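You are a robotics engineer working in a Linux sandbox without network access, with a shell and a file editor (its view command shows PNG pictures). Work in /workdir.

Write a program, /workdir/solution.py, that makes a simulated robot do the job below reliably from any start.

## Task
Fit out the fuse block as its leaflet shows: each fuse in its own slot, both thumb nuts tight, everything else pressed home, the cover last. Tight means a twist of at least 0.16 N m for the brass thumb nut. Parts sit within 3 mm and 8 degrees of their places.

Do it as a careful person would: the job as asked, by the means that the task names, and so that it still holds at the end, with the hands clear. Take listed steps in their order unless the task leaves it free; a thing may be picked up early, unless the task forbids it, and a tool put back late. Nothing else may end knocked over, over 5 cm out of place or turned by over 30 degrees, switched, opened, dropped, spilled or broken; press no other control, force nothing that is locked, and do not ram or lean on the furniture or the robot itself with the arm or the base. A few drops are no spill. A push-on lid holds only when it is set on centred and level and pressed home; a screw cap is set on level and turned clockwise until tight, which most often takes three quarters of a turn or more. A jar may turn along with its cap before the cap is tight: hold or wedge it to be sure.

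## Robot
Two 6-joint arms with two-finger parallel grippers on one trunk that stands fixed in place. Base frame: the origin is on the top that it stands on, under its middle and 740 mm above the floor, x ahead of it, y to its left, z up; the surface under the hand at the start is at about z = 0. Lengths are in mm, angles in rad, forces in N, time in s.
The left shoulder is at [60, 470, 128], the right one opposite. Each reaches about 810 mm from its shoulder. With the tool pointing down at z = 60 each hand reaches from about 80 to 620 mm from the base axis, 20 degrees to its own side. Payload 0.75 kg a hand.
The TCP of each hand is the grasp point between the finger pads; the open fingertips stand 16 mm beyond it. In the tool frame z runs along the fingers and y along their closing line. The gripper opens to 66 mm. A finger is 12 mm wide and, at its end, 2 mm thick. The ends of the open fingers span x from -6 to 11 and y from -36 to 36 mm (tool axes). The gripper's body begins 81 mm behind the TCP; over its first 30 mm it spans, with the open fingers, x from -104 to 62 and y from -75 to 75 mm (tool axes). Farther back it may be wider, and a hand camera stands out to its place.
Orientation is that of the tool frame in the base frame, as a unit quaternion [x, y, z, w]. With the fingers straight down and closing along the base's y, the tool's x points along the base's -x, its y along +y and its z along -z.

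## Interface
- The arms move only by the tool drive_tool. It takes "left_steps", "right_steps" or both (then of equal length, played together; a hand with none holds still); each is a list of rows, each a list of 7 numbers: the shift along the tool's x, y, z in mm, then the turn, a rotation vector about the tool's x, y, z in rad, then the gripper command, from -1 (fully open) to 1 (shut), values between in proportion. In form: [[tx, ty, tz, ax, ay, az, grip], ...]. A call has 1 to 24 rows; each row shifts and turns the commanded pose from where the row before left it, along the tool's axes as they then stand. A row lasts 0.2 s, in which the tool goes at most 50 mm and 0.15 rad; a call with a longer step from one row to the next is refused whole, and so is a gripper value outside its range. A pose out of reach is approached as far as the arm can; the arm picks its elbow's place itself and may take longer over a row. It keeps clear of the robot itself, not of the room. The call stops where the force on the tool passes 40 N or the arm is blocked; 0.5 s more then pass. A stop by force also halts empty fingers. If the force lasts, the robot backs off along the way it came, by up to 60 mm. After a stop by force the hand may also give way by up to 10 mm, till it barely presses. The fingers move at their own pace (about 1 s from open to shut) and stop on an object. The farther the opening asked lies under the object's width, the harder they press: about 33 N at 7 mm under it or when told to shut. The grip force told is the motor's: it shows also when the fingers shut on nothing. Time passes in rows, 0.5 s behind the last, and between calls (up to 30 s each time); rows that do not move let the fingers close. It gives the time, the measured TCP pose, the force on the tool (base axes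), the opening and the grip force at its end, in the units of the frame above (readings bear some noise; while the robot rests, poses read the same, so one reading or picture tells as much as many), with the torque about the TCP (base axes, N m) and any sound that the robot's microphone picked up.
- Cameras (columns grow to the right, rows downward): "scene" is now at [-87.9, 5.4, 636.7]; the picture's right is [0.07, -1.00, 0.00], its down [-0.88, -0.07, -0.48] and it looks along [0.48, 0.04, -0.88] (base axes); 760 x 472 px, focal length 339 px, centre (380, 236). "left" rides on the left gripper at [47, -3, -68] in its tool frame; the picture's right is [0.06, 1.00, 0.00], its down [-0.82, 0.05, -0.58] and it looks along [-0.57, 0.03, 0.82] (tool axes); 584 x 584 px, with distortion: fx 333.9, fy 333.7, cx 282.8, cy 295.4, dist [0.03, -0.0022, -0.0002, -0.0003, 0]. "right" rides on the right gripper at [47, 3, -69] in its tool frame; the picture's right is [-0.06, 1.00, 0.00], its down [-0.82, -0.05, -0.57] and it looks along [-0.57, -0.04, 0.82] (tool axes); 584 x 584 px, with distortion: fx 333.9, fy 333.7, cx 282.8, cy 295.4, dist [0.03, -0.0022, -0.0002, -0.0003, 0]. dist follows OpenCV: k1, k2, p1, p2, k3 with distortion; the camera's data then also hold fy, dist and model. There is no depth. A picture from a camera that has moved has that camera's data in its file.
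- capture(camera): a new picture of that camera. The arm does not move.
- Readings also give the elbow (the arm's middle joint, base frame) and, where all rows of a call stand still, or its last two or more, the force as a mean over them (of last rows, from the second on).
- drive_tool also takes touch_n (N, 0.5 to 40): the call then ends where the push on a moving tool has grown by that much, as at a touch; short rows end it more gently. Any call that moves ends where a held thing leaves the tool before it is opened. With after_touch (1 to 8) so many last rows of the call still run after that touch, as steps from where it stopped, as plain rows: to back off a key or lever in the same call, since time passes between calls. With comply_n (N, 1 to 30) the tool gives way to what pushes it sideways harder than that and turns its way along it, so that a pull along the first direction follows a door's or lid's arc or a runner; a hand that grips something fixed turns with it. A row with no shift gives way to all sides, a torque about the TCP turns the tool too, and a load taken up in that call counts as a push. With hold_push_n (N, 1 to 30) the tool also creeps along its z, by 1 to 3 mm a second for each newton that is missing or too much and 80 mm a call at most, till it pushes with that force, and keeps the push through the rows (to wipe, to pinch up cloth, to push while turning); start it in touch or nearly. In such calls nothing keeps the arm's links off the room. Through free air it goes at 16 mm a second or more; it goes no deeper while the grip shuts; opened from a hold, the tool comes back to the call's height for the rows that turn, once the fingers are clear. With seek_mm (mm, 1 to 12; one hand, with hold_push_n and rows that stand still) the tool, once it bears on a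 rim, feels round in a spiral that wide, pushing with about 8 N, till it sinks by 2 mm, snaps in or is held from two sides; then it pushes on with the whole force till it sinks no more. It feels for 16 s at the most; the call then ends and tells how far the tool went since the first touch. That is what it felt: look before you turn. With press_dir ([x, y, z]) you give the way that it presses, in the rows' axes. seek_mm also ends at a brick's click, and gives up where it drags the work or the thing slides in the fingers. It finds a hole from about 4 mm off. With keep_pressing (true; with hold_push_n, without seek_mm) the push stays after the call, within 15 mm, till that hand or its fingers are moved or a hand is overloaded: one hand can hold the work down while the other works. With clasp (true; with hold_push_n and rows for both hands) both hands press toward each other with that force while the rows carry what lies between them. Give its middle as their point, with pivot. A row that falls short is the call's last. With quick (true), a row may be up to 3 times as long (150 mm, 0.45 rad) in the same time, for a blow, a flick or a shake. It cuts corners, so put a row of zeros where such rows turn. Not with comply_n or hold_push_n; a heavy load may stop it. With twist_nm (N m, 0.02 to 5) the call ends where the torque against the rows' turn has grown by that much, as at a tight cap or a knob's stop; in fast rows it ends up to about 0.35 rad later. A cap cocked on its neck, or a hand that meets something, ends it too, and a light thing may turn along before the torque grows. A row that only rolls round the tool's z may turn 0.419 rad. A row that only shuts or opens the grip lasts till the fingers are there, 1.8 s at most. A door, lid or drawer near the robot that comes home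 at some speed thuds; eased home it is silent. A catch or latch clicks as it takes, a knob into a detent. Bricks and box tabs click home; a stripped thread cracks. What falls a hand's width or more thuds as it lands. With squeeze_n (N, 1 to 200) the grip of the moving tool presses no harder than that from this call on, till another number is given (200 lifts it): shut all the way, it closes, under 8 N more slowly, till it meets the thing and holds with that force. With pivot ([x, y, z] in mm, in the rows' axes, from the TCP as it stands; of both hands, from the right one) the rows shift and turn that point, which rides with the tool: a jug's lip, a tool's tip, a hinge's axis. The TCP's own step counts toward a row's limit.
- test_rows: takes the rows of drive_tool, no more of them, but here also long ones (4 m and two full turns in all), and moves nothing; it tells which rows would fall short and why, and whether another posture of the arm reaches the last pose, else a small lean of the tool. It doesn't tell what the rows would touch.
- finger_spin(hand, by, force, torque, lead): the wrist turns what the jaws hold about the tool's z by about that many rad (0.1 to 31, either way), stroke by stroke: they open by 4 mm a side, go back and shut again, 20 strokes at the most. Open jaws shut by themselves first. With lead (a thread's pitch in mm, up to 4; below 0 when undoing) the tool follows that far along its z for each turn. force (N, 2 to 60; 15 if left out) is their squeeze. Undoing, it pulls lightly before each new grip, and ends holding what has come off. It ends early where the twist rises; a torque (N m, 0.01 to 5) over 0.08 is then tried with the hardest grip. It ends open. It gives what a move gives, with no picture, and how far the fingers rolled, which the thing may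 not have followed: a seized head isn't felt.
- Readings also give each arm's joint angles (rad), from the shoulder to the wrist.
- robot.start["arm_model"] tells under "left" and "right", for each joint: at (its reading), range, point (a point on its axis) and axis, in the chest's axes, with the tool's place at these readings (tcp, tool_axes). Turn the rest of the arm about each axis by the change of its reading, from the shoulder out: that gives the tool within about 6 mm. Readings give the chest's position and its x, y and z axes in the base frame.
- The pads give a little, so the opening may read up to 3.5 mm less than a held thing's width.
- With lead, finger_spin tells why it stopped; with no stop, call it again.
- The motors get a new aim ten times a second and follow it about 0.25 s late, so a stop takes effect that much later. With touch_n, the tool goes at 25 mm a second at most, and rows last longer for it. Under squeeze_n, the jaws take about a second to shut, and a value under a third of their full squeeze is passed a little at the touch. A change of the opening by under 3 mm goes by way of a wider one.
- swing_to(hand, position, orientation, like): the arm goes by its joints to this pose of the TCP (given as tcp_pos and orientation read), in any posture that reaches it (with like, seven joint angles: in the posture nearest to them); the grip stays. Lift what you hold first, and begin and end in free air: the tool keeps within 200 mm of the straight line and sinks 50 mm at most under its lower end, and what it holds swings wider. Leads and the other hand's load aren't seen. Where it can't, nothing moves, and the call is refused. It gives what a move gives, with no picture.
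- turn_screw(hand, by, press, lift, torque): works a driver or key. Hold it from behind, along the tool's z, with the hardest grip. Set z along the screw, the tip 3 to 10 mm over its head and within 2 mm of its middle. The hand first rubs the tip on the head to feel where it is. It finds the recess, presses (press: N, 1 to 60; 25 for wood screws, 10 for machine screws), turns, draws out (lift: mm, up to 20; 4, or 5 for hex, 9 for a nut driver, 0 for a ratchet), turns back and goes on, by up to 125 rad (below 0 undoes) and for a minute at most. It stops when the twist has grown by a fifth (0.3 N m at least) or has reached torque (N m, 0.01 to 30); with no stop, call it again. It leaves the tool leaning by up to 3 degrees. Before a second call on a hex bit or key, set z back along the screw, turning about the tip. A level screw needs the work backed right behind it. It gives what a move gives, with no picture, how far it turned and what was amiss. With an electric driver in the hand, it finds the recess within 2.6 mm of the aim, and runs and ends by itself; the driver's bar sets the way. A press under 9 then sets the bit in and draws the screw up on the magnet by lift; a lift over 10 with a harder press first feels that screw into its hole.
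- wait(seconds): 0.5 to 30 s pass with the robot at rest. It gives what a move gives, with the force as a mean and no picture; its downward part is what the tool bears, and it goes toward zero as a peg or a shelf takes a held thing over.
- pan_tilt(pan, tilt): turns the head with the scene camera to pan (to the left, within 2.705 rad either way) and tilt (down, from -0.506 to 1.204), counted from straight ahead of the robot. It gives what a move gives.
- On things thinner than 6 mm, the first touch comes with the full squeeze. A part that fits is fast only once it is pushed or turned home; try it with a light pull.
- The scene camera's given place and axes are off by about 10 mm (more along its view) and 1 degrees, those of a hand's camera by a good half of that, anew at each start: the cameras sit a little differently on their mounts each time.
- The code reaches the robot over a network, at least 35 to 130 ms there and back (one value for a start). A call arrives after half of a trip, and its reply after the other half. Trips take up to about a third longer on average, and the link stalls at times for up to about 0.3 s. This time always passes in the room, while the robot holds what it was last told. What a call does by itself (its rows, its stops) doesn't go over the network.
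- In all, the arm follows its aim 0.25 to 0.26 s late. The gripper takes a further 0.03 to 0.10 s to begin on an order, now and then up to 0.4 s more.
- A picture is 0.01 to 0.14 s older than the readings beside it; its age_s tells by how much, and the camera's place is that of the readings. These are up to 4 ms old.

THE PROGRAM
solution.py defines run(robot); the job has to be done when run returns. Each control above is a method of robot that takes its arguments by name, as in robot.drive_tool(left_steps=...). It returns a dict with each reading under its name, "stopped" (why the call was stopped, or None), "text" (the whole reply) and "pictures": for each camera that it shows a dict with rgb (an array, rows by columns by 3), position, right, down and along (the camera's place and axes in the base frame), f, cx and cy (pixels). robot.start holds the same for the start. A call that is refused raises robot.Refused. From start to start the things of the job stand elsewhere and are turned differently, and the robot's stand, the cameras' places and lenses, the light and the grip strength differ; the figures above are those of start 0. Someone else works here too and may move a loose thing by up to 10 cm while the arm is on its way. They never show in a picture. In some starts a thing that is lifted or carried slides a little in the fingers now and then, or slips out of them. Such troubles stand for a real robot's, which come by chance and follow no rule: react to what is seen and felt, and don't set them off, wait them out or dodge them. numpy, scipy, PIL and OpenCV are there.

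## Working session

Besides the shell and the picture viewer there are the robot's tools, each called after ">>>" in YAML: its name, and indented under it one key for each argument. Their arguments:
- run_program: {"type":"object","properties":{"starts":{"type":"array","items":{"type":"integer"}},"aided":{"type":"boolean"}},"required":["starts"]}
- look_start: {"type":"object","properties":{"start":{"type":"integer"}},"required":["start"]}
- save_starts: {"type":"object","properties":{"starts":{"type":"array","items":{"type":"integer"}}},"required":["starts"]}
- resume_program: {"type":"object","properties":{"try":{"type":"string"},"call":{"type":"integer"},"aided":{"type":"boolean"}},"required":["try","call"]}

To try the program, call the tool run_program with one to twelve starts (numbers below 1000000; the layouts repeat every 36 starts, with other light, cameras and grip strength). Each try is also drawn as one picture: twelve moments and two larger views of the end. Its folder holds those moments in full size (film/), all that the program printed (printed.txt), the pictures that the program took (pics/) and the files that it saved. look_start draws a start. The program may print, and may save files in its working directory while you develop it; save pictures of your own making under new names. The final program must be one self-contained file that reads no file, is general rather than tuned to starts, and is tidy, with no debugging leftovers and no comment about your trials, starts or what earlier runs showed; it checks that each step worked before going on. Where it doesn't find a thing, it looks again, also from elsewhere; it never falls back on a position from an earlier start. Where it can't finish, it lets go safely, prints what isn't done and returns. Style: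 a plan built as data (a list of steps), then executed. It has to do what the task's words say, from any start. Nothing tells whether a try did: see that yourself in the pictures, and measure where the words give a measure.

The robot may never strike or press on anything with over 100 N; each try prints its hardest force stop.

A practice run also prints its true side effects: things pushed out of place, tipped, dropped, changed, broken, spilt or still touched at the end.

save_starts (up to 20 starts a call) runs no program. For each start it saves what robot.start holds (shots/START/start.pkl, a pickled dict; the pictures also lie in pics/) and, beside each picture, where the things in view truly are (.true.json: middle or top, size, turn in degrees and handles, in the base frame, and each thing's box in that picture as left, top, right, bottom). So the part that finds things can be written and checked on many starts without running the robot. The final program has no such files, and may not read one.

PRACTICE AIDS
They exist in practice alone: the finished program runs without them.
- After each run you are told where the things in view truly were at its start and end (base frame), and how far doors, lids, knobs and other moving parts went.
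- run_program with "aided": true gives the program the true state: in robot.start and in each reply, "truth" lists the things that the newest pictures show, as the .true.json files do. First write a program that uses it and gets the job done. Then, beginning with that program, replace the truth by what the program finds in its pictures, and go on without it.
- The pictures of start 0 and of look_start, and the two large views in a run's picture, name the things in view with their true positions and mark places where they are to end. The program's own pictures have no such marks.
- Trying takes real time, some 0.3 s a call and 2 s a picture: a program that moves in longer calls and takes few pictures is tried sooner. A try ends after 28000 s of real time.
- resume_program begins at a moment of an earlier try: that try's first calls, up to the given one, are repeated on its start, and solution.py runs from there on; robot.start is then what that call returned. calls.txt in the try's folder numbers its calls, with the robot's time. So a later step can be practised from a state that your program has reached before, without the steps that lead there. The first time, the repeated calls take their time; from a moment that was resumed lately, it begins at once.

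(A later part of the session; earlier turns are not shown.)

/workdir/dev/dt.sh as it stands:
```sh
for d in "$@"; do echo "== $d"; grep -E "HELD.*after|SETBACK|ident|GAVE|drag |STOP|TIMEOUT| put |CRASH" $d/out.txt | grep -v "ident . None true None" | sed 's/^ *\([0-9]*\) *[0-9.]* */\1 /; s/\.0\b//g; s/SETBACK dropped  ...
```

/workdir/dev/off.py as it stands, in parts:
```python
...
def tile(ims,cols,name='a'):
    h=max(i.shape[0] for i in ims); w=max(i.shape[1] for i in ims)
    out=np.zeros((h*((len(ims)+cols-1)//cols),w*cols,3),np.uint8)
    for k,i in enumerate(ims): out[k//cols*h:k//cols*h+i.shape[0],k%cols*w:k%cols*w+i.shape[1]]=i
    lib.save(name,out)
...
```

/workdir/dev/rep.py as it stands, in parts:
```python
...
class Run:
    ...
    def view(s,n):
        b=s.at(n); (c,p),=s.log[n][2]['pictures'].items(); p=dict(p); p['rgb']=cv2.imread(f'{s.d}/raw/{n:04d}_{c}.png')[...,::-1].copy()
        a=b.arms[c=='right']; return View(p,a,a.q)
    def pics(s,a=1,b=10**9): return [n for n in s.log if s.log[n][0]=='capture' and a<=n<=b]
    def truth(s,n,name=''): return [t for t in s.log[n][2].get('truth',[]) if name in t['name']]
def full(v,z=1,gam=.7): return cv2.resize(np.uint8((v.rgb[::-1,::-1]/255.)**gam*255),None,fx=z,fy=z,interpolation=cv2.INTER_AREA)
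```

>>> run_program:
  starts: [9,45,46,138,174,48,84,79,123,90]
  aided: true

```text
start 9: the program ran to its end; ended at 549 s after 220 calls; force stops 0; side effects: none; picture: runs/034_start9/film.png
truly, at the start (base frame, mm): main fuse strip middle [122.0, -125.0, 7.0], turned -172.0 degrees; orange fuse middle [315.0, 421.0, 3.0], turned -32.0 degrees; red fuse middle [158.0, 247.0, 3.0], turned 107.0 degrees; yellow fuse middle [485.0, 204.0, 3.0], turned -47.0 degrees; white fuse middle [206.0, 307.0, 3.0], turned -81.0 degrees; green fuse middle [305.0, 108.0, 3.0], turned 167.0 degrees; black relay middle [435.0, 76.0, 18.0], turned 3.0 degrees; black relay middle [379.0, -4.0, 18.0], turned 155.0 degrees; silver flasher can middle [113.0, 16.0, 22.0], turned -48.0 degrees; brass thumb nut middle [461.0, -11.0, 7.0], turned 28.0 degrees; brass thumb nut middle [417.0, -112.0, 7.0], turned 30.0 degrees; red stud boot middle [397.0, -198.0, 7.0], turned -96.0 degrees; clear cover middle [546.0, -241.0, 48.0], turned -27.0 degrees; fuse rest middle [320.0, 255.0, 7.0], turned -90.0 degrees; leaflet middle [622.0, 118.0, 133.0], turned -93.0 degrees
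truly, at the end (base frame, mm): main fuse strip middle [163.0, -66.0, 7.0], turned 90.0 degrees; orange fuse middle [315.0, 421.0, 3.0], turned -32.0 degrees; red fuse middle [158.0, 247.0, 3.0], turned 107.0 degrees; white fuse middle [206.0, 307.0, 3.0], turned -81.0 degrees; green fuse middle [305.0, 108.0, 3.0], turned 167.0 degrees; black relay middle [435.0, 76.0, 18.0], turned 3.0 degrees; black relay middle [379.0, -4.0, 18.0], turned 155.0 degrees; silver flasher can middle [113.0, 16.0, 22.0], turned -48.0 degrees; brass thumb nut middle [461.0, -11.0, 7.0], turned 28.0 degrees; brass thumb nut middle [417.0, -112.0, 7.0], turned 30.0 degrees; red stud boot middle [397.0, -198.0, 7.0], turned -96.0 degrees; clear cover middle [546.0, -241.0, 48.0], turned -27.0 degrees; fuse rest middle [320.0, 255.0, 7.0], turned -90.0 degrees

start 45: the program ran to its end; ended at 791 s after 289 calls; force stops 0; side effects: none; picture: runs/034_start45/film.png
truly, at the start (base frame, mm): main fuse strip middle [122.0, -125.0, 7.0], turned -172.0 degrees; orange fuse middle [315.0, 421.0, 3.0], turned -32.0 degrees; red fuse middle [158.0, 247.0, 3.0], turned 107.0 degrees; blue fuse middle [120.0, 295.0, 3.0], turned 14.0 degrees; yellow fuse middle [485.0, 204.0, 3.0], turned -47.0 degrees; white fuse middle [206.0, 307.0, 3.0], turned -81.0 degrees; green fuse middle [305.0, 108.0, 3.0], turned 167.0 degrees; black relay middle [435.0, 76.0, 18.0], turned 3.0 degrees; black relay middle [379.0, -4.0, 18.0], turned 155.0 degrees; silver flasher can middle [113.0, 16.0, 22.0], turned -48.0 degrees; brass thumb nut middle [461.0, -11.0, 7.0], turned 28.0 degrees; red stud boot middle [287.0, -406.0, 7.0], turned 38.0 degrees; brass thumb nut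 middle [417.0, -112.0, 7.0], turned 30.0 degrees; red stud boot middle [397.0, -198.0, 7.0], turned -96.0 degrees; clear cover middle [546.0, -241.0, 48.0], turned -27.0 degrees; fuse rest middle [320.0, 255.0, 7.0], turned -90.0 degrees
truly, at the end (base frame, mm): main fuse strip middle [190.0, -94.0, 7.0], turned -44.0 degrees; orange fuse middle [315.0, 421.0, 3.0], turned -32.0 degrees; red fuse middle [158.0, 247.0, 3.0], turned 107.0 degrees; blue fuse middle [120.0, 295.0, 3.0], turned 14.0 degrees; yellow fuse middle [485.0, 204.0, 3.0], turned -47.0 degrees; white fuse middle [206.0, 307.0, 3.0], turned -81.0 degrees; green fuse middle [305.0, 108.0, 3.0], turned 167.0 degrees; black relay middle [435.0, 76.0, 18.0], turned 3.0 degrees; black relay middle [379.0, -4.0, 18.0], turned 155.0 degrees; silver flasher can middle [113.0, 16.0, 22.0], turned -48.0 degrees; brass thumb nut middle [461.0, -11.0, 7.0], turned 28.0 degrees; red stud boot middle [287.0, -406.0, 7.0], turned 38.0 degrees; brass thumb nut middle [417.0, -112.0, 7.0], turned 30.0 degrees; red stud boot middle [397.0, -198.0, 7.0], turned -96.0 degrees; clear cover middle [546.0, -241.0, 48.0], turned -27.0 degrees; fuse rest middle [320.0, 255.0, 7.0], turned -90.0 degrees

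start 46: the program ran to its end; ended at 619 s after 244 calls; force stops 0; side effects: none; picture: runs/034_start46/film.png
truly, at the start (base frame, mm): main fuse strip middle [182.0, -268.0, 7.0], turned -145.0 degrees; orange fuse middle [354.0, 437.0, 3.0], turned 19.0 degrees; red fuse middle [149.0, 37.0, 3.0], turned -171.0 degrees; blue fuse middle [450.0, 203.0, 3.0], turned -71.0 degrees; yellow fuse middle [424.0, 19.0, 3.0], turned -19.0 degrees; white fuse middle [139.0, 118.0, 3.0], turned -166.0 degrees; green fuse middle [390.0, 17.0, 3.0], turned 51.0 degrees; black relay middle [179.0, 376.0, 18.0], turned -49.0 degrees; black relay middle [454.0, 302.0, 18.0], turned -11.0 degrees; silver flasher can middle [486.0, 65.0, 22.0], turned -164.0 degrees; brass thumb nut middle [458.0, -164.0, 7.0], turned -130.0 degrees; brass thumb nut middle [183.0, -197.0, 7.0], turned -105.0 degrees; red stud boot middle [461.0, -102.0, 7.0], turned 104.0 degrees; clear cover middle [412.0, -317.0, 48.0], turned -80.0 degrees; fuse rest middle [320.0, 255.0, 7.0], turned -90.0 degrees; leaflet middle [622.0, 13.0, 133.0], turned -91.0 degrees
truly, at the end (base frame, mm): main fuse strip middle [166.0, -41.0, 7.0], turned -90.0 degrees; orange fuse middle [354.0, 437.0, 3.0], turned 19.0 degrees; red fuse middle [149.0, 37.0, 3.0], turned -171.0 degrees; blue fuse middle [450.0, 203.0, 3.0], turned -71.0 degrees; white fuse middle [139.0, 118.0, 3.0], turned -166.0 degrees; black relay middle [179.0, 376.0, 18.0], turned -49.0 degrees; silver flasher can middle [486.0, 65.0, 22.0], turned -164.0 degrees; brass thumb nut middle [458.0, -164.0, 7.0], turned -130.0 degrees; red stud boot middle [530.0, -388.0, 7.0], turned 143.0 degrees; brass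 thumb nut middle [183.0, -197.0, 7.0], turned -104.0 degrees; red stud boot middle [461.0, -102.0, 7.0], turned 104.0 degrees; clear cover middle [412.0, -317.0, 48.0], turned -80.0 degrees; fuse rest middle [320.0, 255.0, 7.0], turned -90.0 degrees

start 138: the program ran to its end; ended at 433 s after 234 calls; force stops 0; side effects: none; picture: runs/034_start138/film.png
truly, at the start (base frame, mm): main fuse strip middle [121.0, -324.0, 7.0], turned 149.0 degrees; orange fuse middle [501.0, 299.0, 3.0], turned -117.0 degrees; red fuse middle [126.0, 370.0, 3.0], turned 64.0 degrees; blue fuse middle [479.0, 72.0, 3.0], turned -74.0 degrees; yellow fuse middle [28.0, 205.0, 3.0], turned 127.0 degrees; white fuse middle [234.0, -23.0, 18.0], turned 178.0 degrees; green fuse middle [190.0, 1.0, 3.0], turned 50.0 degrees; black relay middle [86.0, 291.0, 18.0], turned 103.0 degrees; black relay middle [427.0, 20.0, 18.0], turned 17.0 degrees; silver flasher can middle [468.0, 170.0, 22.0], turned -117.0 degrees; brass thumb nut middle [228.0, -282.0, 7.0], turned 6.0 degrees; red stud boot middle [309.0, -439.0, 7.0], turned -45.0 degrees; brass thumb nut middle [234.0, -217.0, 7.0], turned 9.0 degrees; red stud boot middle [302.0, -190.0, 7.0], turned -151.0 degrees; clear cover middle [456.0, -354.0, 48.0], turned 76.0 degrees; fuse rest middle [320.0, 255.0, 7.0], turned -90.0 degrees
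truly, at the end (base frame, mm): main fuse strip middle [121.0, -324.0, 7.0], turned 149.0 degrees; orange fuse middle [501.0, 299.0, 3.0], turned -117.0 degrees; blue fuse middle [479.0, 72.0, 3.0], turned -74.0 degrees; yellow fuse middle [28.0, 205.0, 3.0], turned 127.0 degrees; white fuse middle [234.0, -23.0, 18.0], turned 178.0 degrees; green fuse middle [190.0, 1.0, 3.0], turned 50.0 degrees; black relay middle [86.0, 291.0, 18.0], turned 103.0 degrees; black relay middle [427.0, 20.0, 18.0], turned 17.0 degrees; silver flasher can middle [468.0, 170.0, 22.0], turned -117.0 degrees; brass thumb nut middle [228.0, -282.0, 7.0], turned 6.0 degrees; red stud boot middle [309.0, -439.0, 7.0], turned -45.0 degrees; brass thumb nut middle [234.0, -217.0, 7.0], turned 9.0 degrees; red stud boot middle [302.0, -190.0, 7.0], turned -151.0 degrees; clear cover middle [456.0, -354.0, 48.0], turned 76.0 degrees; fuse rest middle [320.0, 255.0, 7.0], turned -90.0 degrees
Setback: the fingers stand 0.1 mm apart on the red fuse.
Setback: no red fuse is to be seen.
Stopped: no red fuse is to be seen. Not fitted: red fuse at (-24, 76).

start 174: the program ran to its end; ended at 244 s after 170 calls; force stops 0; side effects: none; picture: runs/034_start174/film.png
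truly, at the start (base frame, mm): main fuse strip middle [121.0, -324.0, 7.0], turned 149.0 degrees; blue fuse middle [479.0, 72.0, 3.0], turned -74.0 degrees; white fuse middle [234.0, -23.0, 18.0], turned 178.0 degrees; green fuse middle [190.0, 1.0, 3.0], turned 50.0 degrees; black relay middle [427.0, 20.0, 18.0], turned 17.0 degrees; silver flasher can middle [468.0, 170.0, 22.0], turned -117.0 degrees; brass thumb nut middle [228.0, -282.0, 7.0], turned 6.0 degrees; red stud boot middle [309.0, -439.0, 7.0], turned -45.0 degrees; brass thumb nut middle [234.0, -217.0, 7.0], turned 9.0 degrees; red stud boot middle [302.0, -190.0, 7.0], turned -151.0 degrees; clear cover middle [456.0, -354.0, 48.0], turned 76.0 degrees; fuse rest middle [320.0, 255.0, 7.0], turned -90.0 degrees; leaflet middle [630.0, 35.0, 133.0], turned -89.0 degrees
truly, at the end (base frame, mm): main fuse strip middle [121.0, -324.0, 7.0], turned 149.0 degrees; red fuse middle [271.0, 31.0, 43.0], turned -90.0 degrees; blue fuse middle [479.0, 72.0, 3.0], turned -74.0 degrees; white fuse middle [234.0, -23.0, 18.0], turned 178.0 degrees; green fuse middle [190.0, 1.0, 3.0], turned 50.0 degrees; black relay middle [86.0, 291.0, 18.0], turned 103.0 degrees; black relay middle [427.0, 20.0, 18.0], turned 17.0 degrees; silver flasher can middle [468.0, 170.0, 22.0], turned -117.0 degrees; brass thumb nut middle [228.0, -282.0, 7.0], turned 6.0 degrees; red stud boot middle [309.0, -439.0, 7.0], turned -45.0 degrees; brass thumb nut middle [234.0, -217.0, 7.0], turned 9.0 degrees; red stud boot middle [302.0, -190.0, 7.0], turned -151.0 degrees; clear cover middle [456.0, -354.0, 48.0], turned 76.0 degrees; fuse rest middle [320.0, 255.0, 7.0], turned -90.0 degrees
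The block is fitted out.

start 48: the program ran to its end; ended at 212 s after 95 calls; force stops 0; side effects: none; picture: runs/034_start48/film.png
truly, at the start (base frame, mm): main fuse strip middle [282.0, -193.0, 7.0], turned 30.0 degrees; orange fuse middle [530.0, 470.0, 3.0], turned -111.0 degrees; red fuse middle [484.0, 254.0, 3.0], turned 178.0 degrees; blue fuse middle [413.0, 294.0, 3.0], turned -144.0 degrees; yellow fuse middle [427.0, 227.0, 3.0], turned -10.0 degrees; green fuse middle [441.0, 142.0, 3.0], turned 175.0 degrees; black relay middle [209.0, 174.0, 18.0], turned 39.0 degrees; black relay middle [381.0, 114.0, 18.0], turned 98.0 degrees; brass thumb nut middle [464.0, -95.0, 7.0], turned 53.0 degrees; red stud boot middle [215.0, -263.0, 7.0], turned -70.0 degrees; brass thumb nut middle [417.0, -37.0, 7.0], turned 122.0 degrees; red stud boot middle [597.0, -235.0, 7.0], turned -102.0 degrees; clear cover middle [400.0, -228.0, 48.0], turned -90.0 degrees; fuse rest middle [320.0, 355.0, 7.0], turned -90.0 degrees; leaflet middle [612.0, 178.0, 133.0], turned -89.0 degrees
truly, at the end (base frame, mm): main fuse strip middle [282.0, -193.0, 7.0], turned 30.0 degrees; orange fuse middle [530.0, 470.0, 3.0], turned -111.0 degrees; red fuse middle [484.0, 254.0, 3.0], turned 178.0 degrees; blue fuse middle [413.0, 294.0, 3.0], turned -144.0 degrees; yellow fuse middle [427.0, 227.0, 3.0], turned -10.0 degrees; white fuse middle [271.0, 16.0, 43.0], turned -90.0 degrees; green fuse middle [441.0, 142.0, 3.0], turned 175.0 degrees; black relay middle [209.0, 174.0, 18.0], turned 39.0 degrees; black relay middle [381.0, 114.0, 18.0], turned 98.0 degrees; silver flasher can middle [84.0, 109.0, 22.0], turned 145.0 degrees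; brass thumb nut middle [464.0, -95.0, 7.0], turned 53.0 degrees; red stud boot middle [215.0, -263.0, 7.0], turned -70.0 degrees; brass thumb nut middle [417.0, -37.0, 7.0], turned 122.0 degrees; red stud boot middle [597.0, -235.0, 7.0], turned -102.0 degrees; clear cover middle [400.0, -228.0, 48.0], turned -90.0 degrees; fuse rest middle [320.0, 355.0, 7.0], turned -90.0 degrees
The block is fitted out.

start 84: the program ran to its end; ended at 212 s after 95 calls; force stops 0; side effects: none; picture: runs/034_start84/film.png
truly, at the start (base frame, mm): main fuse strip middle [282.0, -193.0, 7.0], turned 30.0 degrees; orange fuse middle [530.0, 470.0, 3.0], turned -111.0 degrees; red fuse middle [484.0, 254.0, 3.0], turned 178.0 degrees; blue fuse middle [413.0, 294.0, 3.0], turned -144.0 degrees; yellow fuse middle [427.0, 227.0, 3.0], turned -10.0 degrees; white fuse middle [89.0, 356.0, 3.0], turned 75.0 degrees; green fuse middle [441.0, 142.0, 3.0], turned 175.0 degrees; black relay middle [209.0, 174.0, 18.0], turned 39.0 degrees; black relay middle [381.0, 114.0, 18.0], turned 98.0 degrees; silver flasher can middle [84.0, 109.0, 22.0], turned 145.0 degrees; brass thumb nut middle [464.0, -95.0, 7.0], turned 53.0 degrees; red stud boot middle [215.0, -263.0, 7.0], turned -70.0 degrees; brass thumb nut middle [417.0, -37.0, 7.0], turned 122.0 degrees; red stud boot middle [597.0, -235.0, 7.0], turned -102.0 degrees; clear cover middle [400.0, -228.0, 48.0], turned -90.0 degrees; fuse rest middle [320.0, 355.0, 7.0], turned -90.0 degrees
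truly, at the end (base frame, mm): main fuse strip middle [282.0, -193.0, 7.0], turned 30.0 degrees; orange fuse middle [530.0, 470.0, 3.0], turned -111.0 degrees; red fuse middle [484.0, 254.0, 3.0], turned 178.0 degrees; blue fuse middle [413.0, 294.0, 3.0], turned -144.0 degrees; yellow fuse middle [427.0, 227.0, 3.0], turned -10.0 degrees; white fuse middle [271.0, 16.0, 43.0], turned -90.0 degrees; green fuse middle [441.0, 142.0, 3.0], turned 175.0 degrees; black relay middle [209.0, 174.0, 18.0], turned 39.0 degrees; black relay middle [381.0, 114.0, 18.0], turned 98.0 degrees; silver flasher can middle [84.0, 109.0, 22.0], turned 145.0 degrees; brass thumb nut middle [464.0, -95.0, 7.0], turned 53.0 degrees; red stud boot middle [215.0, -263.0, 7.0], turned -70.0 degrees; brass thumb nut middle [417.0, -37.0, 7.0], turned 122.0 degrees; red stud boot middle [597.0, -235.0, 7.0], turned -102.0 degrees; clear cover middle [400.0, -228.0, 48.0], turned -90.0 degrees; fuse rest middle [320.0, 355.0, 7.0], turned -90.0 degrees
The block is fitted out.

start 79: the program ran to its end; ended at 505 s after 272 calls; force stops 0; side effects: none; picture: runs/034_start79/film.png
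truly, at the start (base frame, mm): main fuse strip middle [431.0, -197.0, 7.0], turned -12.0 degrees; orange fuse middle [207.0, 21.0, 11.0], turned -92.0 degrees; red fuse middle [177.0, 427.0, 3.0], turned -119.0 degrees; blue fuse middle [233.0, 371.0, 3.0], turned 76.0 degrees; yellow fuse middle [339.0, 11.0, 10.0], turned -174.0 degrees; white fuse middle [456.0, 202.0, 3.0], turned 171.0 degrees; green fuse middle [126.0, 252.0, 3.0], turned 56.0 degrees; black relay middle [412.0, 261.0, 18.0], turned -23.0 degrees; black relay middle [253.0, 50.0, 18.0], turned -54.0 degrees; silver flasher can middle [122.0, -31.0, 22.0], turned 22.0 degrees; brass thumb nut middle [255.0, -318.0, 7.0], turned 137.0 degrees; red stud boot middle [145.0, -249.0, 7.0], turned -143.0 degrees; brass thumb nut middle [190.0, -296.0, 7.0], turned -133.0 degrees; red stud boot middle [113.0, -170.0, 7.0], turned -87.0 degrees; clear cover middle [414.0, -384.0, 48.0], turned 69.0 degrees; fuse rest middle [270.0, 205.0, 7.0], turned -90.0 degrees
truly, at the end (base frame, mm): main fuse strip middle [363.0, -164.0, 7.0], turned -11.0 degrees; orange fuse middle [207.0, 21.0, 11.0], turned -92.0 degrees; red fuse middle [221.0, -19.0, 43.0], turned 90.0 degrees; blue fuse middle [233.0, 371.0, 3.0], turned 76.0 degrees; yellow fuse middle [400.0, 14.0, 3.0], turned 31.0 degrees; white fuse middle [456.0, 202.0, 3.0], turned 171.0 degrees; green fuse middle [126.0, 252.0, 3.0], turned 56.0 degrees; black relay middle [412.0, 261.0, 18.0], turned -23.0 degrees; black relay middle [253.0, 50.0, 18.0], turned -54.0 degrees; silver flasher can middle [122.0, -31.0, 22.0], turned 22.0 degrees; brass thumb nut middle [255.0, -318.0, 7.0], turned 137.0 degrees; red stud boot middle [145.0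, -249.0, 7.0], turned -143.0 degrees; brass thumb nut middle [190.0, -296.0, 7.0], turned -133.0 degrees; red stud boot middle [113.0, -170.0, 7.0], turned -87.0 degrees; clear cover middle [414.0, -384.0, 48.0], turned 69.0 degrees; fuse rest middle [270.0, 205.0, 7.0], turned -90.0 degrees
Setback: the left arm stopped in row 20 (left hand): the held thing left the tool.
Setback: the right arm stopped in row 9 (right hand): the held thing left the tool.
The block is fitted out.

start 123: the program ran to its end; ended at 324 s after 194 calls; force stops 0; side effects: none; picture: runs/034_start123/film.png
truly, at the start (base frame, mm): main fuse strip middle [462.0, -107.0, 7.0], turned -4.0 degrees; orange fuse middle [423.0, -24.0, 3.0], turned -36.0 degrees; blue fuse middle [198.0, 36.0, 3.0], turned 10.0 degrees; yellow fuse middle [415.0, 457.0, 3.0], turned 109.0 degrees; white fuse middle [194.0, 270.0, 3.0], turned -49.0 degrees; green fuse middle [199.0, 326.0, 3.0], turned -21.0 degrees; black relay middle [444.0, 128.0, 18.0], turned -14.0 degrees; black relay middle [473.0, 352.0, 18.0], turned 170.0 degrees; silver flasher can middle [122.0, 66.0, 22.0], turned -164.0 degrees; brass thumb nut middle [342.0, -497.0, 7.0], turned 95.0 degrees; red stud boot middle [283.0, -231.0, 7.0], turned 160.0 degrees; brass thumb nut middle [407.0, -126.0, 7.0], turned -119.0 degrees; red stud boot middle [237.0, -354.0, 7.0], turned 147.0 degrees; clear cover middle [402.0, -294.0, 48.0], turned 99.0 degrees; fuse rest middle [320.0, 255.0, 7.0], turned -90.0 degrees; leaflet middle [620.0, 83.0, 133.0], turned -92.0 degrees
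truly, at the end (base frame, mm): main fuse strip middle [462.0, -107.0, 7.0], turned -4.0 degrees; orange fuse middle [423.0, -24.0, 3.0], turned -36.0 degrees; red fuse middle [271.0, 31.0, 43.0], turned -90.0 degrees; blue fuse middle [198.0, 36.0, 3.0], turned 10.0 degrees; yellow fuse middle [415.0, 457.0, 3.0], turned 109.0 degrees; white fuse middle [194.0, 270.0, 3.0], turned -49.0 degrees; black relay middle [444.0, 128.0, 18.0], turned -14.0 degrees; black relay middle [473.0, 352.0, 18.0], turned 170.0 degrees; silver flasher can middle [122.0, 66.0, 22.0], turned -164.0 degrees; brass thumb nut middle [342.0, -497.0, 7.0], turned 95.0 degrees; red stud boot middle [283.0, -231.0, 7.0], turned 160.0 degrees; brass thumb nut middle [407.0, -126.0, 7.0], turned -119.0 degrees; red stud boot middle [237.0, -354.0, 7.0], turned 147.0 degrees; clear cover middle [402.0, -294.0, 48.0], turned 99.0 degrees; fuse rest middle [320.0, 255.0, 7.0], turned -90.0 degrees
The block is fitted out.

start 90: the program ran to its end; ended at 278 s after 192 calls; force stops 0; side effects: none; picture: runs/034_start90/film.png
truly, at the start (base frame, mm): main fuse strip middle [276.0, -378.0, 7.0], turned 167.0 degrees; orange fuse middle [180.0, 516.0, 3.0], turned 28.0 degrees; red fuse middle [189.0, 105.0, 3.0], turned 120.0 degrees; blue fuse middle [418.0, 21.0, 3.0], turned -27.0 degrees; yellow fuse middle [263.0, 521.0, 3.0], turned 10.0 degrees; white fuse middle [448.0, 300.0, 3.0], turned -31.0 degrees; green fuse middle [435.0, 106.0, 3.0], turned -33.0 degrees; black relay middle [178.0, 283.0, 18.0], turned -149.0 degrees; black relay middle [406.0, 172.0, 18.0], turned 62.0 degrees; brass thumb nut middle [464.0, 22.0, 7.0], turned -25.0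 degrees; red stud boot middle [184.0, 8.0, 7.0], turned -79.0 degrees; brass thumb nut middle [161.0, -53.0, 7.0], turned 52.0 degrees; red stud boot middle [206.0, -201.0, 7.0], turned 20.0 degrees; clear cover middle [494.0, -186.0, 48.0], turned 176.0 degrees; fuse rest middle [320.0, 355.0, 7.0], turned -90.0 degrees; leaflet middle [609.0, 207.0, 133.0], turned -87.0 degrees
truly, at the end (base frame, mm): main fuse strip middle [276.0, -378.0, 7.0], turned 167.0 degrees; orange fuse middle [271.0, 85.0, 43.0], turned -90.0 degrees; red fuse middle [189.0, 105.0, 3.0], turned 120.0 degrees; blue fuse middle [418.0, 21.0, 3.0], turned -27.0 degrees; yellow fuse middle [263.0, 521.0, 3.0], turned 10.0 degrees; white fuse middle [448.0, 300.0, 3.0], turned -31.0 degrees; green fuse middle [435.0, 106.0, 3.0], turned -33.0 degrees; black relay middle [178.0, 283.0, 18.0], turned -149.0 degrees; black relay middle [468.0, 180.0, 18.0], turned 61.0 degrees; silver flasher can middle [428.0, 363.0, 22.0], turned 72.0 degrees; brass thumb nut middle [464.0, 22.0, 7.0], turned -25.0 degrees; red stud boot middle [184.0, 8.0, 7.0], turned -79.0 degrees; brass thumb nut middle [161.0, -53.0, 7.0], turned 52.0 degrees; red stud boot middle [206.0, -201.0, 7.0], turned 20.0 degrees; clear cover middle [494.0, -186.0, 48.0], turned 176.0 degrees; fuse rest middle [320.0, 355.0, 7.0], turned -90.0 degrees
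The block is fitted out.
```

```bash
cd /workdir; grep -v admits runs/034_start138/out.txt | grep -A30 "===== red" | cut -c1-190 | head -40; echo; grep admits runs/034_start138/out.txt | cut -c1-210 | awk 'NR%6==1' | head -12; for s in 174 48 84 79 123 90; do echo == $s $(grep -c admits runs/034_start$s/out.txt); grep -E " pick |down |shut|SETBACK|out of reach|fell" runs/034_start$s/out.txt | cut -c1-150 | head -6; done
```

```text
  44   81.6 ===== red fuse at (-24, 76) cpu 54 real 332 MB 305
  44   81.6 look at red fuse [ 312. -440.    0.] 0.8372222
  49  121.7 look at red fuse [ 304. -190.    0.] 0.79248846
  53  131.8 look at red fuse [132. 376.   0.] 0.74177337
  59  146.7 level red fuse [123.94 363.4    2.58] 0.619
  59  146.7   ident 2 90 true ([126.0, 370.0, 3.0], 90)
 129  146.7 plan red fuse 6 34.373
 129  146.7 pick left [132.46 363.71  16.22] z [-0.22  0.45 -0.87] x [-0.38  0.78  0.5 ] 35.931 16.506 [ 1.01 -0.04  2.54  0.02  1.18 -0.04]
 132  166.7 hover left [ 0.09 -0.77  0.  ] -0.113 0.803
 135  171.4 down [ 1.34 -0.53 -1.12]
 137  173.4 shut [-0.25 -1.09  1.79] 0.1 15.7
 137  173.4 SETBACK the fingers stand 0.1 mm apart on the red fuse
 139  176.1 look at red fuse [130.06 375.83   0.  ] 1
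 143  182.4 look at red fuse [ 312. -440.    0.] 0.8695652
 148  195.1 look at red fuse [ 302. -188.    0.] 0.8693348
 223  389.1 look at red fuse [ 304. -188.    0.] 0.8678435
 228  413.0 look at red fuse [ 312. -442.    0.] 0.76490974
 232  427.9 SETBACK no red fuse is to be seen
 234  433.1 END cpu 142 real 833

  60  146.7 admits [130.06 373.28  19.37] [-0.1   0.49 -0.87] 37.318 113 every row is in reach
  66  146.7 admits [132.06 371.21  18.39] [-0.63  0.31 -0.71] 34 115 left hand would fall short: row 12, 13, 14, 15, 16 (row 12: the arm would meet the robot's body; short by 6.0 mm and 0.0 rad; no clear postur
  72  146.7 admits [131.01 371.74  19.37] [-0.45  0.22 -0.87] 27 116 left hand would fall short: row 12, 13, 14, 15, 16 (row 12: the arm would meet the robot's body; short by 6.0 mm and 0.0 rad; no clear postur
  78  146.7 admits [132.72 372.39  19.37] [-0.5   0.05 -0.87] 31.425 111 left hand would fall short: row 12, 13, 14, 15, 16 (row 12: the arm would meet the robot's body; short by 28.0 mm and 0.0 rad; no clear p
  84  146.7 admits [132.06 371.21  18.39] [-0.63  0.31 -0.71] 27 117 left hand would fall short: row 12, 13, 14, 15, 16 (row 12: the arm would meet the robot's body; short by 6.0 mm and 0.0 rad; no clear postur
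  90  146.7 admits [132.35 371.07  19.37] [-0.45  0.22 -0.87] 34 116 left hand would fall short: row 12, 13, 14, 15, 16 (row 12: the arm would meet the robot's body; short by 3.0 mm and 0.0 rad; no clear postur
  96  146.7 admits [135.96 369.27  16.22] [-0.45  0.22 -0.87] 34 119 left hand would fall short: row 12, 13, 14, 15, 16 (row 12: the arm would meet the robot's body; short by 8.0 mm and 0.0 rad; no clear postur
 102  146.7 admits [131.61 364.95  16.22] [-0.22  0.45 -0.87] 35.931 126 every row is in reach
 108  146.7 admits [138.   368.26  13.94] [-0.63  0.31 -0.71] 27 123 left hand would fall short: row 12, 13, 14, 15, 16 (row 12: the arm would meet the robot's body; short by 5.0 mm and 0.0 rad; no clear postur
 114  146.7 admits [135.96 369.27  16.22] [-0.45  0.22 -0.87] 27 121 left hand would fall short: row 12, 13, 14, 15, 16 (row 12: the arm would meet the robot's body; short by 8.0 mm and 0.0 rad; no clear postur
 120  146.7 admits [135.37 365.96  16.22] [-0.35  0.36 -0.87] 34 127 left hand would fall short: row 16 (row 16: the arm would meet the robot's body; short by 4.0 mm and 0.0 rad; no clear posture reaches the la
 126  146.7 admits [139.89 367.31  13.94] [-0.63  0.31 -0.71] 34 124 left hand would fall short: row 13, 14, 15, 16 (row 13: the arm would meet the robot's body; short by 7.0 mm and 0.0 rad; no clear posture re
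== 174 70
 128  147.2 pick left [136.28 364.55  16.22] z [-0.35  0.36 -0.87] x [-0.6   0.62  0.5 ] 34 18.523 [ 0.85 -0.04  2.53  0.11  1.18  0.06]
 134  174.3 down [ 0.83 -1.46 -1.26]
 136  176.1 shut [ 1.45 -0.9   2.87] 19.1 32.7
 144  188.3 pick left [313.38  10.93  53.94] z [ 0.25 -0.66 -0.71] x [ 0.25 -0.66  0.71] 33 6.215 [0.98 0.34 1.93 1.09 0.19 1.99]
 149  205.5 down [-0.43 -0.98  0.21]
 151  207.5 shut [-3.68 -5.41  1.83] 17.6 32.7
== 48 3
  51  118.0 pick left [ 89.48 352.42  13.94] z [-0.09  0.7  -0.71] x [-0.09  0.7   0.71] 27.864 27.29 [ 1.38  0.18  2.43  0.01  1.31 -0.05]
  57  138.8 down [ 0.4  -0.8  -0.24]
  59  140.7 shut [-0.54 -2.74  4.01] 17.8 24.2
  67  151.8 pick left [315.4  122.47  53.94] z [ 0.01 -0.71 -0.71] x [ 0.01 -0.71  0.71] 33 5.267 [0.67 0.21 2.16 1.32 0.6  1.2 ]
  73  172.0 down [1.22 0.6  0.77]
  75  173.8 shut [-3.05  0.6   3.21] 17.7 23.9
== 84 2
  50  117.6 pick left [ 89.5  355.04  16.22] z [-0.1   0.49 -0.87] x [-0.17  0.85  0.5 ] 33 18.32 [ 1.33 -0.05  2.56  0.03  1.15 -0.04]
  56  138.4 down [-0.03 -1.98 -1.14]
  58  140.3 shut [1.66 0.09 3.32] 17.6 32.6
  66  151.8 pick left [312.9  124.32  53.94] z [ 0.03 -0.71 -0.71] x [ 0.03 -0.71  0.71] 33 5.28 [0.68 0.19 2.19 1.35 0.56 1.2 ]
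  72  171.7 down [-0.38  1.29  0.46]
  74  173.4 shut [-2.09  0.11  3.88] 18.0 32.9
== 79 81
 140  147.9 pick left [186.16 424.63  16.22] z [-0.43  0.25 -0.87] x [-0.75  0.43  0.5 ] 34 7.202 [ 0.4  -0.01  2.51 -0.03  1.19 -0.02]
 146  176.7 down [ 1.18 -0.49  0.14]
 148  178.8 shut [-3.14 -0.1   1.72] 18.0 29.7
 150  185.2 SETBACK the left arm stopped in row 20 (left hand): the held thing left the tool
 180  271.9 pick right [422.11 -75.57  21.43] z [ 0.11  0.69 -0.72] x [-0.04 -0.72 -0.69] 20.393 15.153 [ 0.65  0.52  1.76  1.12  0.56 -1.81]
 187  298.9 down [-0.92 -0.89 -1.04]
== 123 62
 150  231.2 pick left [184.94 415.88  16.22] z [-0.47 -0.16 -0.87] x [-0.82 -0.27  0.5 ] 34 8.955 [ 0.13 -0.05  2.56  0.14  1.14  0.28]
 157  256.6 down [ 1.16 -0.39 -0.88]
 159  258.5 shut [-0.91  0.64  1.51] 18.1 33.5
 167  270.9 pick left [318.08  10.09  53.94] z [ 0.02 -0.71 -0.71] x [ 0.02 -0.71  0.71] 33 5.312 [0.93 0.41 1.83 1.04 0.5  1.59]
 172  285.2 down [ 0.82  0.23 -0.46]
 174  286.9 shut [-1.12  4.03  3.55] 18.0 32.9
== 90 88
 164  206.9 pick left [193.21 522.54  13.94] z [-0.62 -0.33 -0.71] x [-0.62 -0.33  0.71] 33 11.696 [-0.43  0.23  2.35  0.02  1.35  0.01]
 171  238.7 down [0.71 0.35 0.49]
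 173  240.5 shut [-2.97  3.6   3.03] 18.1 32.5
```

```bash
cd /workdir; W=1500 bash dev/dt.sh runs/034_start9 runs/034_start45 runs/034_start46 | cut -c1-700
```

```text
== runs/034_start9
49 i2 0 (z7 t0);63 DROP;69 i2 0 (z7 t0);73 i4 0 (z7 t0); 84 HELD main fuse strip  0 true 0
84 putr;95 i2 2 (z7 t0);110 DROP;151 i2 2 (z7 t0);155 i4 0 (z7 t0); 167 HELD main fuse strip  0 true 0
167 putr;178 i2 0 (z7 t0);192 DROP;197 i2 2 (z7 t0);201 i4 0 (z7 t0); 212 HELD main fuse strip  1 true 1
212 putr;

== runs/034_start45
49 i2 0 (z7 t0);62 DROP;67 i2 3 (z7 t0);71 i4 0 (z7 t0); 82 HELD main fuse strip  0 true 0
82 putr;93 i2 0 (z7 t0);108 DROP;113 i2 90 (z9 t90);117 i4 90 (z9 t90);125 !! the fingers do not get down beside the ma;130 i2 90 (z9 t90);134 i4 90 (z9 t90);142 !! the fingers do not get down beside the ma;147 i2 90 (z9 t90);151 i4 90 (z9 t90);151 drag;163 i2 90 (z9 t90);167 i4 90 (z9 t90);176 putr;183 i1 89 (z9 t90);187 i3 90 (z9 t90);197 putr;205 i1 0 (z7 t0);209 i3 2 (z7 t0); 222 HELD main fuse strip  2 true 2
222 putr;234 i2 0 (z7 t0);234 drag;246 i2 0 (z7 t0);261 DROP;266 i2 8 (z12 t7);270 i4 7 (z12 t7); 283 HELD main fuse strip  7 true 7
283 putr;284 STOP stopped in row 13 (right hand): the hel;284 putr;286 putr;

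== runs/034_start46
49 i2 0 (z7 t0);62 DROP;72 i2 1 (z7 t0);78 i4 0 (z7 t0); 88 HELD main fuse strip  1 true 1
88 putr;99 i2 0 (z7 t0);113 DROP;118 i2 88 (z9 t90);122 i4 88 (z9 t90);130 putr;137 i1 87 (z9 t90);141 i3 90 (z9 t90);149 putr;157 i1 0 (z7 t0);162 i3 0 (z7 t0); 172 HELD main fuse strip  0 true 0
172 putr;184 i2 0 (z7 t0);199 DROP;205 i2 0 (z7 t0);209 i4 2 (z7 t0);213 !! the main fuse strip is not where it was s;222 i2 0 (z7 t0);227 i4 0 (z7 t0); 237 HELD main fuse strip  1 true 1
237 putr;239 putr;240 STOP stopped in row 2 (right hand): the held;240 putr;
```

```bash
cd /workdir/dev; cat > t1.py <<'E'
from rep import *
r=Run('034_start138')
last=None
for n in r.pics(1,260):
    t=r.truth(n,'red fuse')
    c=t and (t[0]['centre'],t[0]['tilt'],t[0]['yaw'])
    if c!=last and n>120: print(n,c)
    last=c
for n in range(133,140): print(n,r.log[n][0],[r.log[n][2].get('left_'+k) for k in ('tcp_pos','opening','contact_force')],r.log[n][2].get('heard'))
ims=[full(r.view(n),0.8) for n in r.pics(130,143)]
print(r.pics(130,143))
tile(ims,3)
E
python3 t1.py | head -30; grep -v admits ../runs/034_start79/out.txt | grep -A60 "pick left \[186" | cut -c1-170 | head -62
```

```text
141 ([117.0, 440.0, 3.0], 90, -148.0)
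133 drive_tool [[126.9, 353.6, 29.7], 36.2, [0.5, -0.8, 1.0]] None
134 drive_tool [[126.1, 354.7, 28.1], 36.2, [1.4, -0.6, 0.9]] None
135 drive_tool [[124.8, 360.3, 17.6], 36.2, [0.6, -0.6, 0.6]] None
136 drive_tool [[124.7, 360.6, 17.3], 0.1, [1.0, 0.1, 0.2]] None
137 drive_tool [[124.7, 360.7, 17.2], 0.1, [0.6, -1.0, 1.4]] None
138 drive_tool [[124.6, 360.8, 17.2], 27.8, [-0.6, -0.8, 1.0]] None
139 drive_tool [[140.8, 336.4, 58.5], 27.8, [-0.3, 0.1, -1.0]] None
[132, 141, 143]
 140  147.9 pick left [186.16 424.63  16.22] z [-0.43  0.25 -0.87] x [-0.75  0.43  0.5 ] 34 7.202 [ 0.4  -0.01  2.51 -0.03  1.19 -0.02]
 143  171.6 hover left [-0.52  0.45  0.  ] -0.325 0.739
 146  176.7 down [ 1.18 -0.49  0.14]
 148  178.8 shut [-3.14 -0.1   1.72] 18.0 29.7
 149  180.4 put left [267.26 -61.48  42.9 ] 3.952
 150  185.2 STOP stopped in row 20 (left hand): the held thing left the tool; the commanded pose is now the measured one
 150  185.2 HEARD thud
 150  185.2 SETBACK the left arm stopped in row 20 (left hand): the held thing left the tool
 152  188.1 look at red fuse [320.9   33.37   0.  ] 1
 157  196.5 look at red fuse [ 144. -248.    0.] 0.8695652
 162  216.1 look at red fuse [ 112. -168.    0.] 0.86595464
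 171  240.8 look at red fuse [424.9  -72.63   0.  ] 0.56105137
 176  257.4 level red fuse [415.11 -68.67   0.95] 0.308
 176  257.4 free [419.8  -53.42   9.52] [-1.    0.05  0.01] 0.588
 176  257.4   ident 2 89 true ([421.0, -64.0, 10.0], 90)
 180  271.9 level red fuse [434.63 -72.95   5.39] 0.283
 180  271.9 free [419.64 -53.6    9.33] [-1.    0.05  0.02] 0.562
 180  271.9   ident 4 89 true ([421.0, -64.0, 10.0], 90)
 180  271.9 plan red fuse 48 20.479
 180  271.9 pick right [422.11 -75.57  21.43] z [ 0.11  0.69 -0.72] x [-0.04 -0.72 -0.69] 20.393 15.153 [ 0.65  0.52  1.76  1.12  0.56 -1.81]
 183  292.2 hover right [1.03 2.35 0.  ] -6.264 0.575
 187  298.9 down [-0.92 -0.89 -1.04]
 189  300.7 shut [-1.99 -1.01 -0.11] 4.2 29.1
 191  304.7 STOP stopped in row 9 (right hand): the held thing left the tool; the commanded pose is now the measured one
 191  304.7 SETBACK the right arm stopped in row 9 (right hand): the held thing left the tool
 193  307.6 look at red fuse [360.42 -19.21   0.  ] 1
 198  315.0 look at red fuse [ 144. -248.    0.] 0.8695652
 202  325.4 look at red fuse [ 112. -168.    0.] 0.85915166
 210  346.8 look at red fuse [416.42 -83.21   0.  ] 0.6381041
 214  362.2 level red fuse [405.91 -81.69   3.64] 0.31
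 214  362.2 free [415.39 -83.78  20.86] [-0.01 -0.05 -1.  ] 0.61
 214  362.2   ident 2 177 true ([416.0, -84.0, 10.0], 180)
 218  372.6 level red fuse [405.62 -81.03   5.38] 0.313
 218  372.6 free [415.4  -83.81  20.71] [-0.01 -0.06 -1.  ] 0.538
 218  372.6   ident 4 177 true ([416.0, -84.0, 10.0], 180)
 218  372.6 plan red fuse 24 21.784
 218  372.6 pick right [415.89 -83.9   19.06] z [-0.2   0.06 -0.98] x [ 0.96 -0.21 -0.2 ] 33 0.956 [ 0.77  0.8   1.05  0.16  1.41 -2.26]
 221  394.1 hover right [-2.19  0.06  0.  ] -0.924 0.493
 223  398.2 down [ 0.16 -0.04  0.38]
 225  400.3 shut [ 0.06 -2.7   0.49] 17.8 28.9
 226  401.9 put right [267.26 -61.48  42.9 ] 6.741
 234  417.3 level red fuse [266.98 -67.96  45.41] 0.586
 234  417.3 free [266.84 -67.98  45.34] [-0.  1.  0.] 0.588
 234  417.3   ident 1 90 true ([268.0, -58.0, 43.0], 90)
 238  427.5 level red fuse [267.31 -68.74  43.45] 0.538
 238  427.5 free [267.34 -68.8   43.51] [-0.01  1.    0.  ] 0.539
 238  427.5   ident 3 90 true ([268.0, -58.0, 43.0], 90)
 238  427.5 plan red fuse 78 11.065
 238  427.5 pick left [268.25 -41.45  53.94] z [-0.02 -0.71 -0.71] x [-0.02 -0.71  0.71] 33 5.33 [1.03 0.46 1.74 1.07 0.47 1.78]
 242  451.1 hover left [0.48 0.8  0.  ] 1.491 0.652
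 246  456.8 down [ 0.78 -1.3  -0.21]
 248  458.8 shut [-4.02 -0.66  1.35] 17.9 29.3
 252  467.0 in hand -0.149 0.742
 252  467.0    truth red fuse [-0.73 -1.54  0.74] 1 90.0
 252  467.0 block here [ 0.77  0.56 -0.02] [-0.03 -0.06  0.16]
 252  467.0 insert left [-0.   -0.71 -0.71] 5.437 [ 1.1   0.26  1.94  1.06  0.4  -1.28]
 255  471.3    over [-0.85 -0.73  9.56] [-0.44  0.11  0.03] [1.4, -2.5, -0.4] 17.9 
 256  472.7    6 [-0.35 -0.69  6.14] [-0.24  0.07 -0.1 ] [0.1, 1.3, 2.0] 17.9 
 257  477.6    seek [ 0.18 -0.12 -0.03] [ 0.62  0.   -0.36] [-0.7, -1.2, 0.8] 17.9 snap
 268  498.2 touch [-1.8  -1.   -0.51] [-0.6, -0.7, 6.7]
 269  499.2 pressed [-2.12 -1.23 -1.6 ] [1.7, 1.3, 20.0]
```

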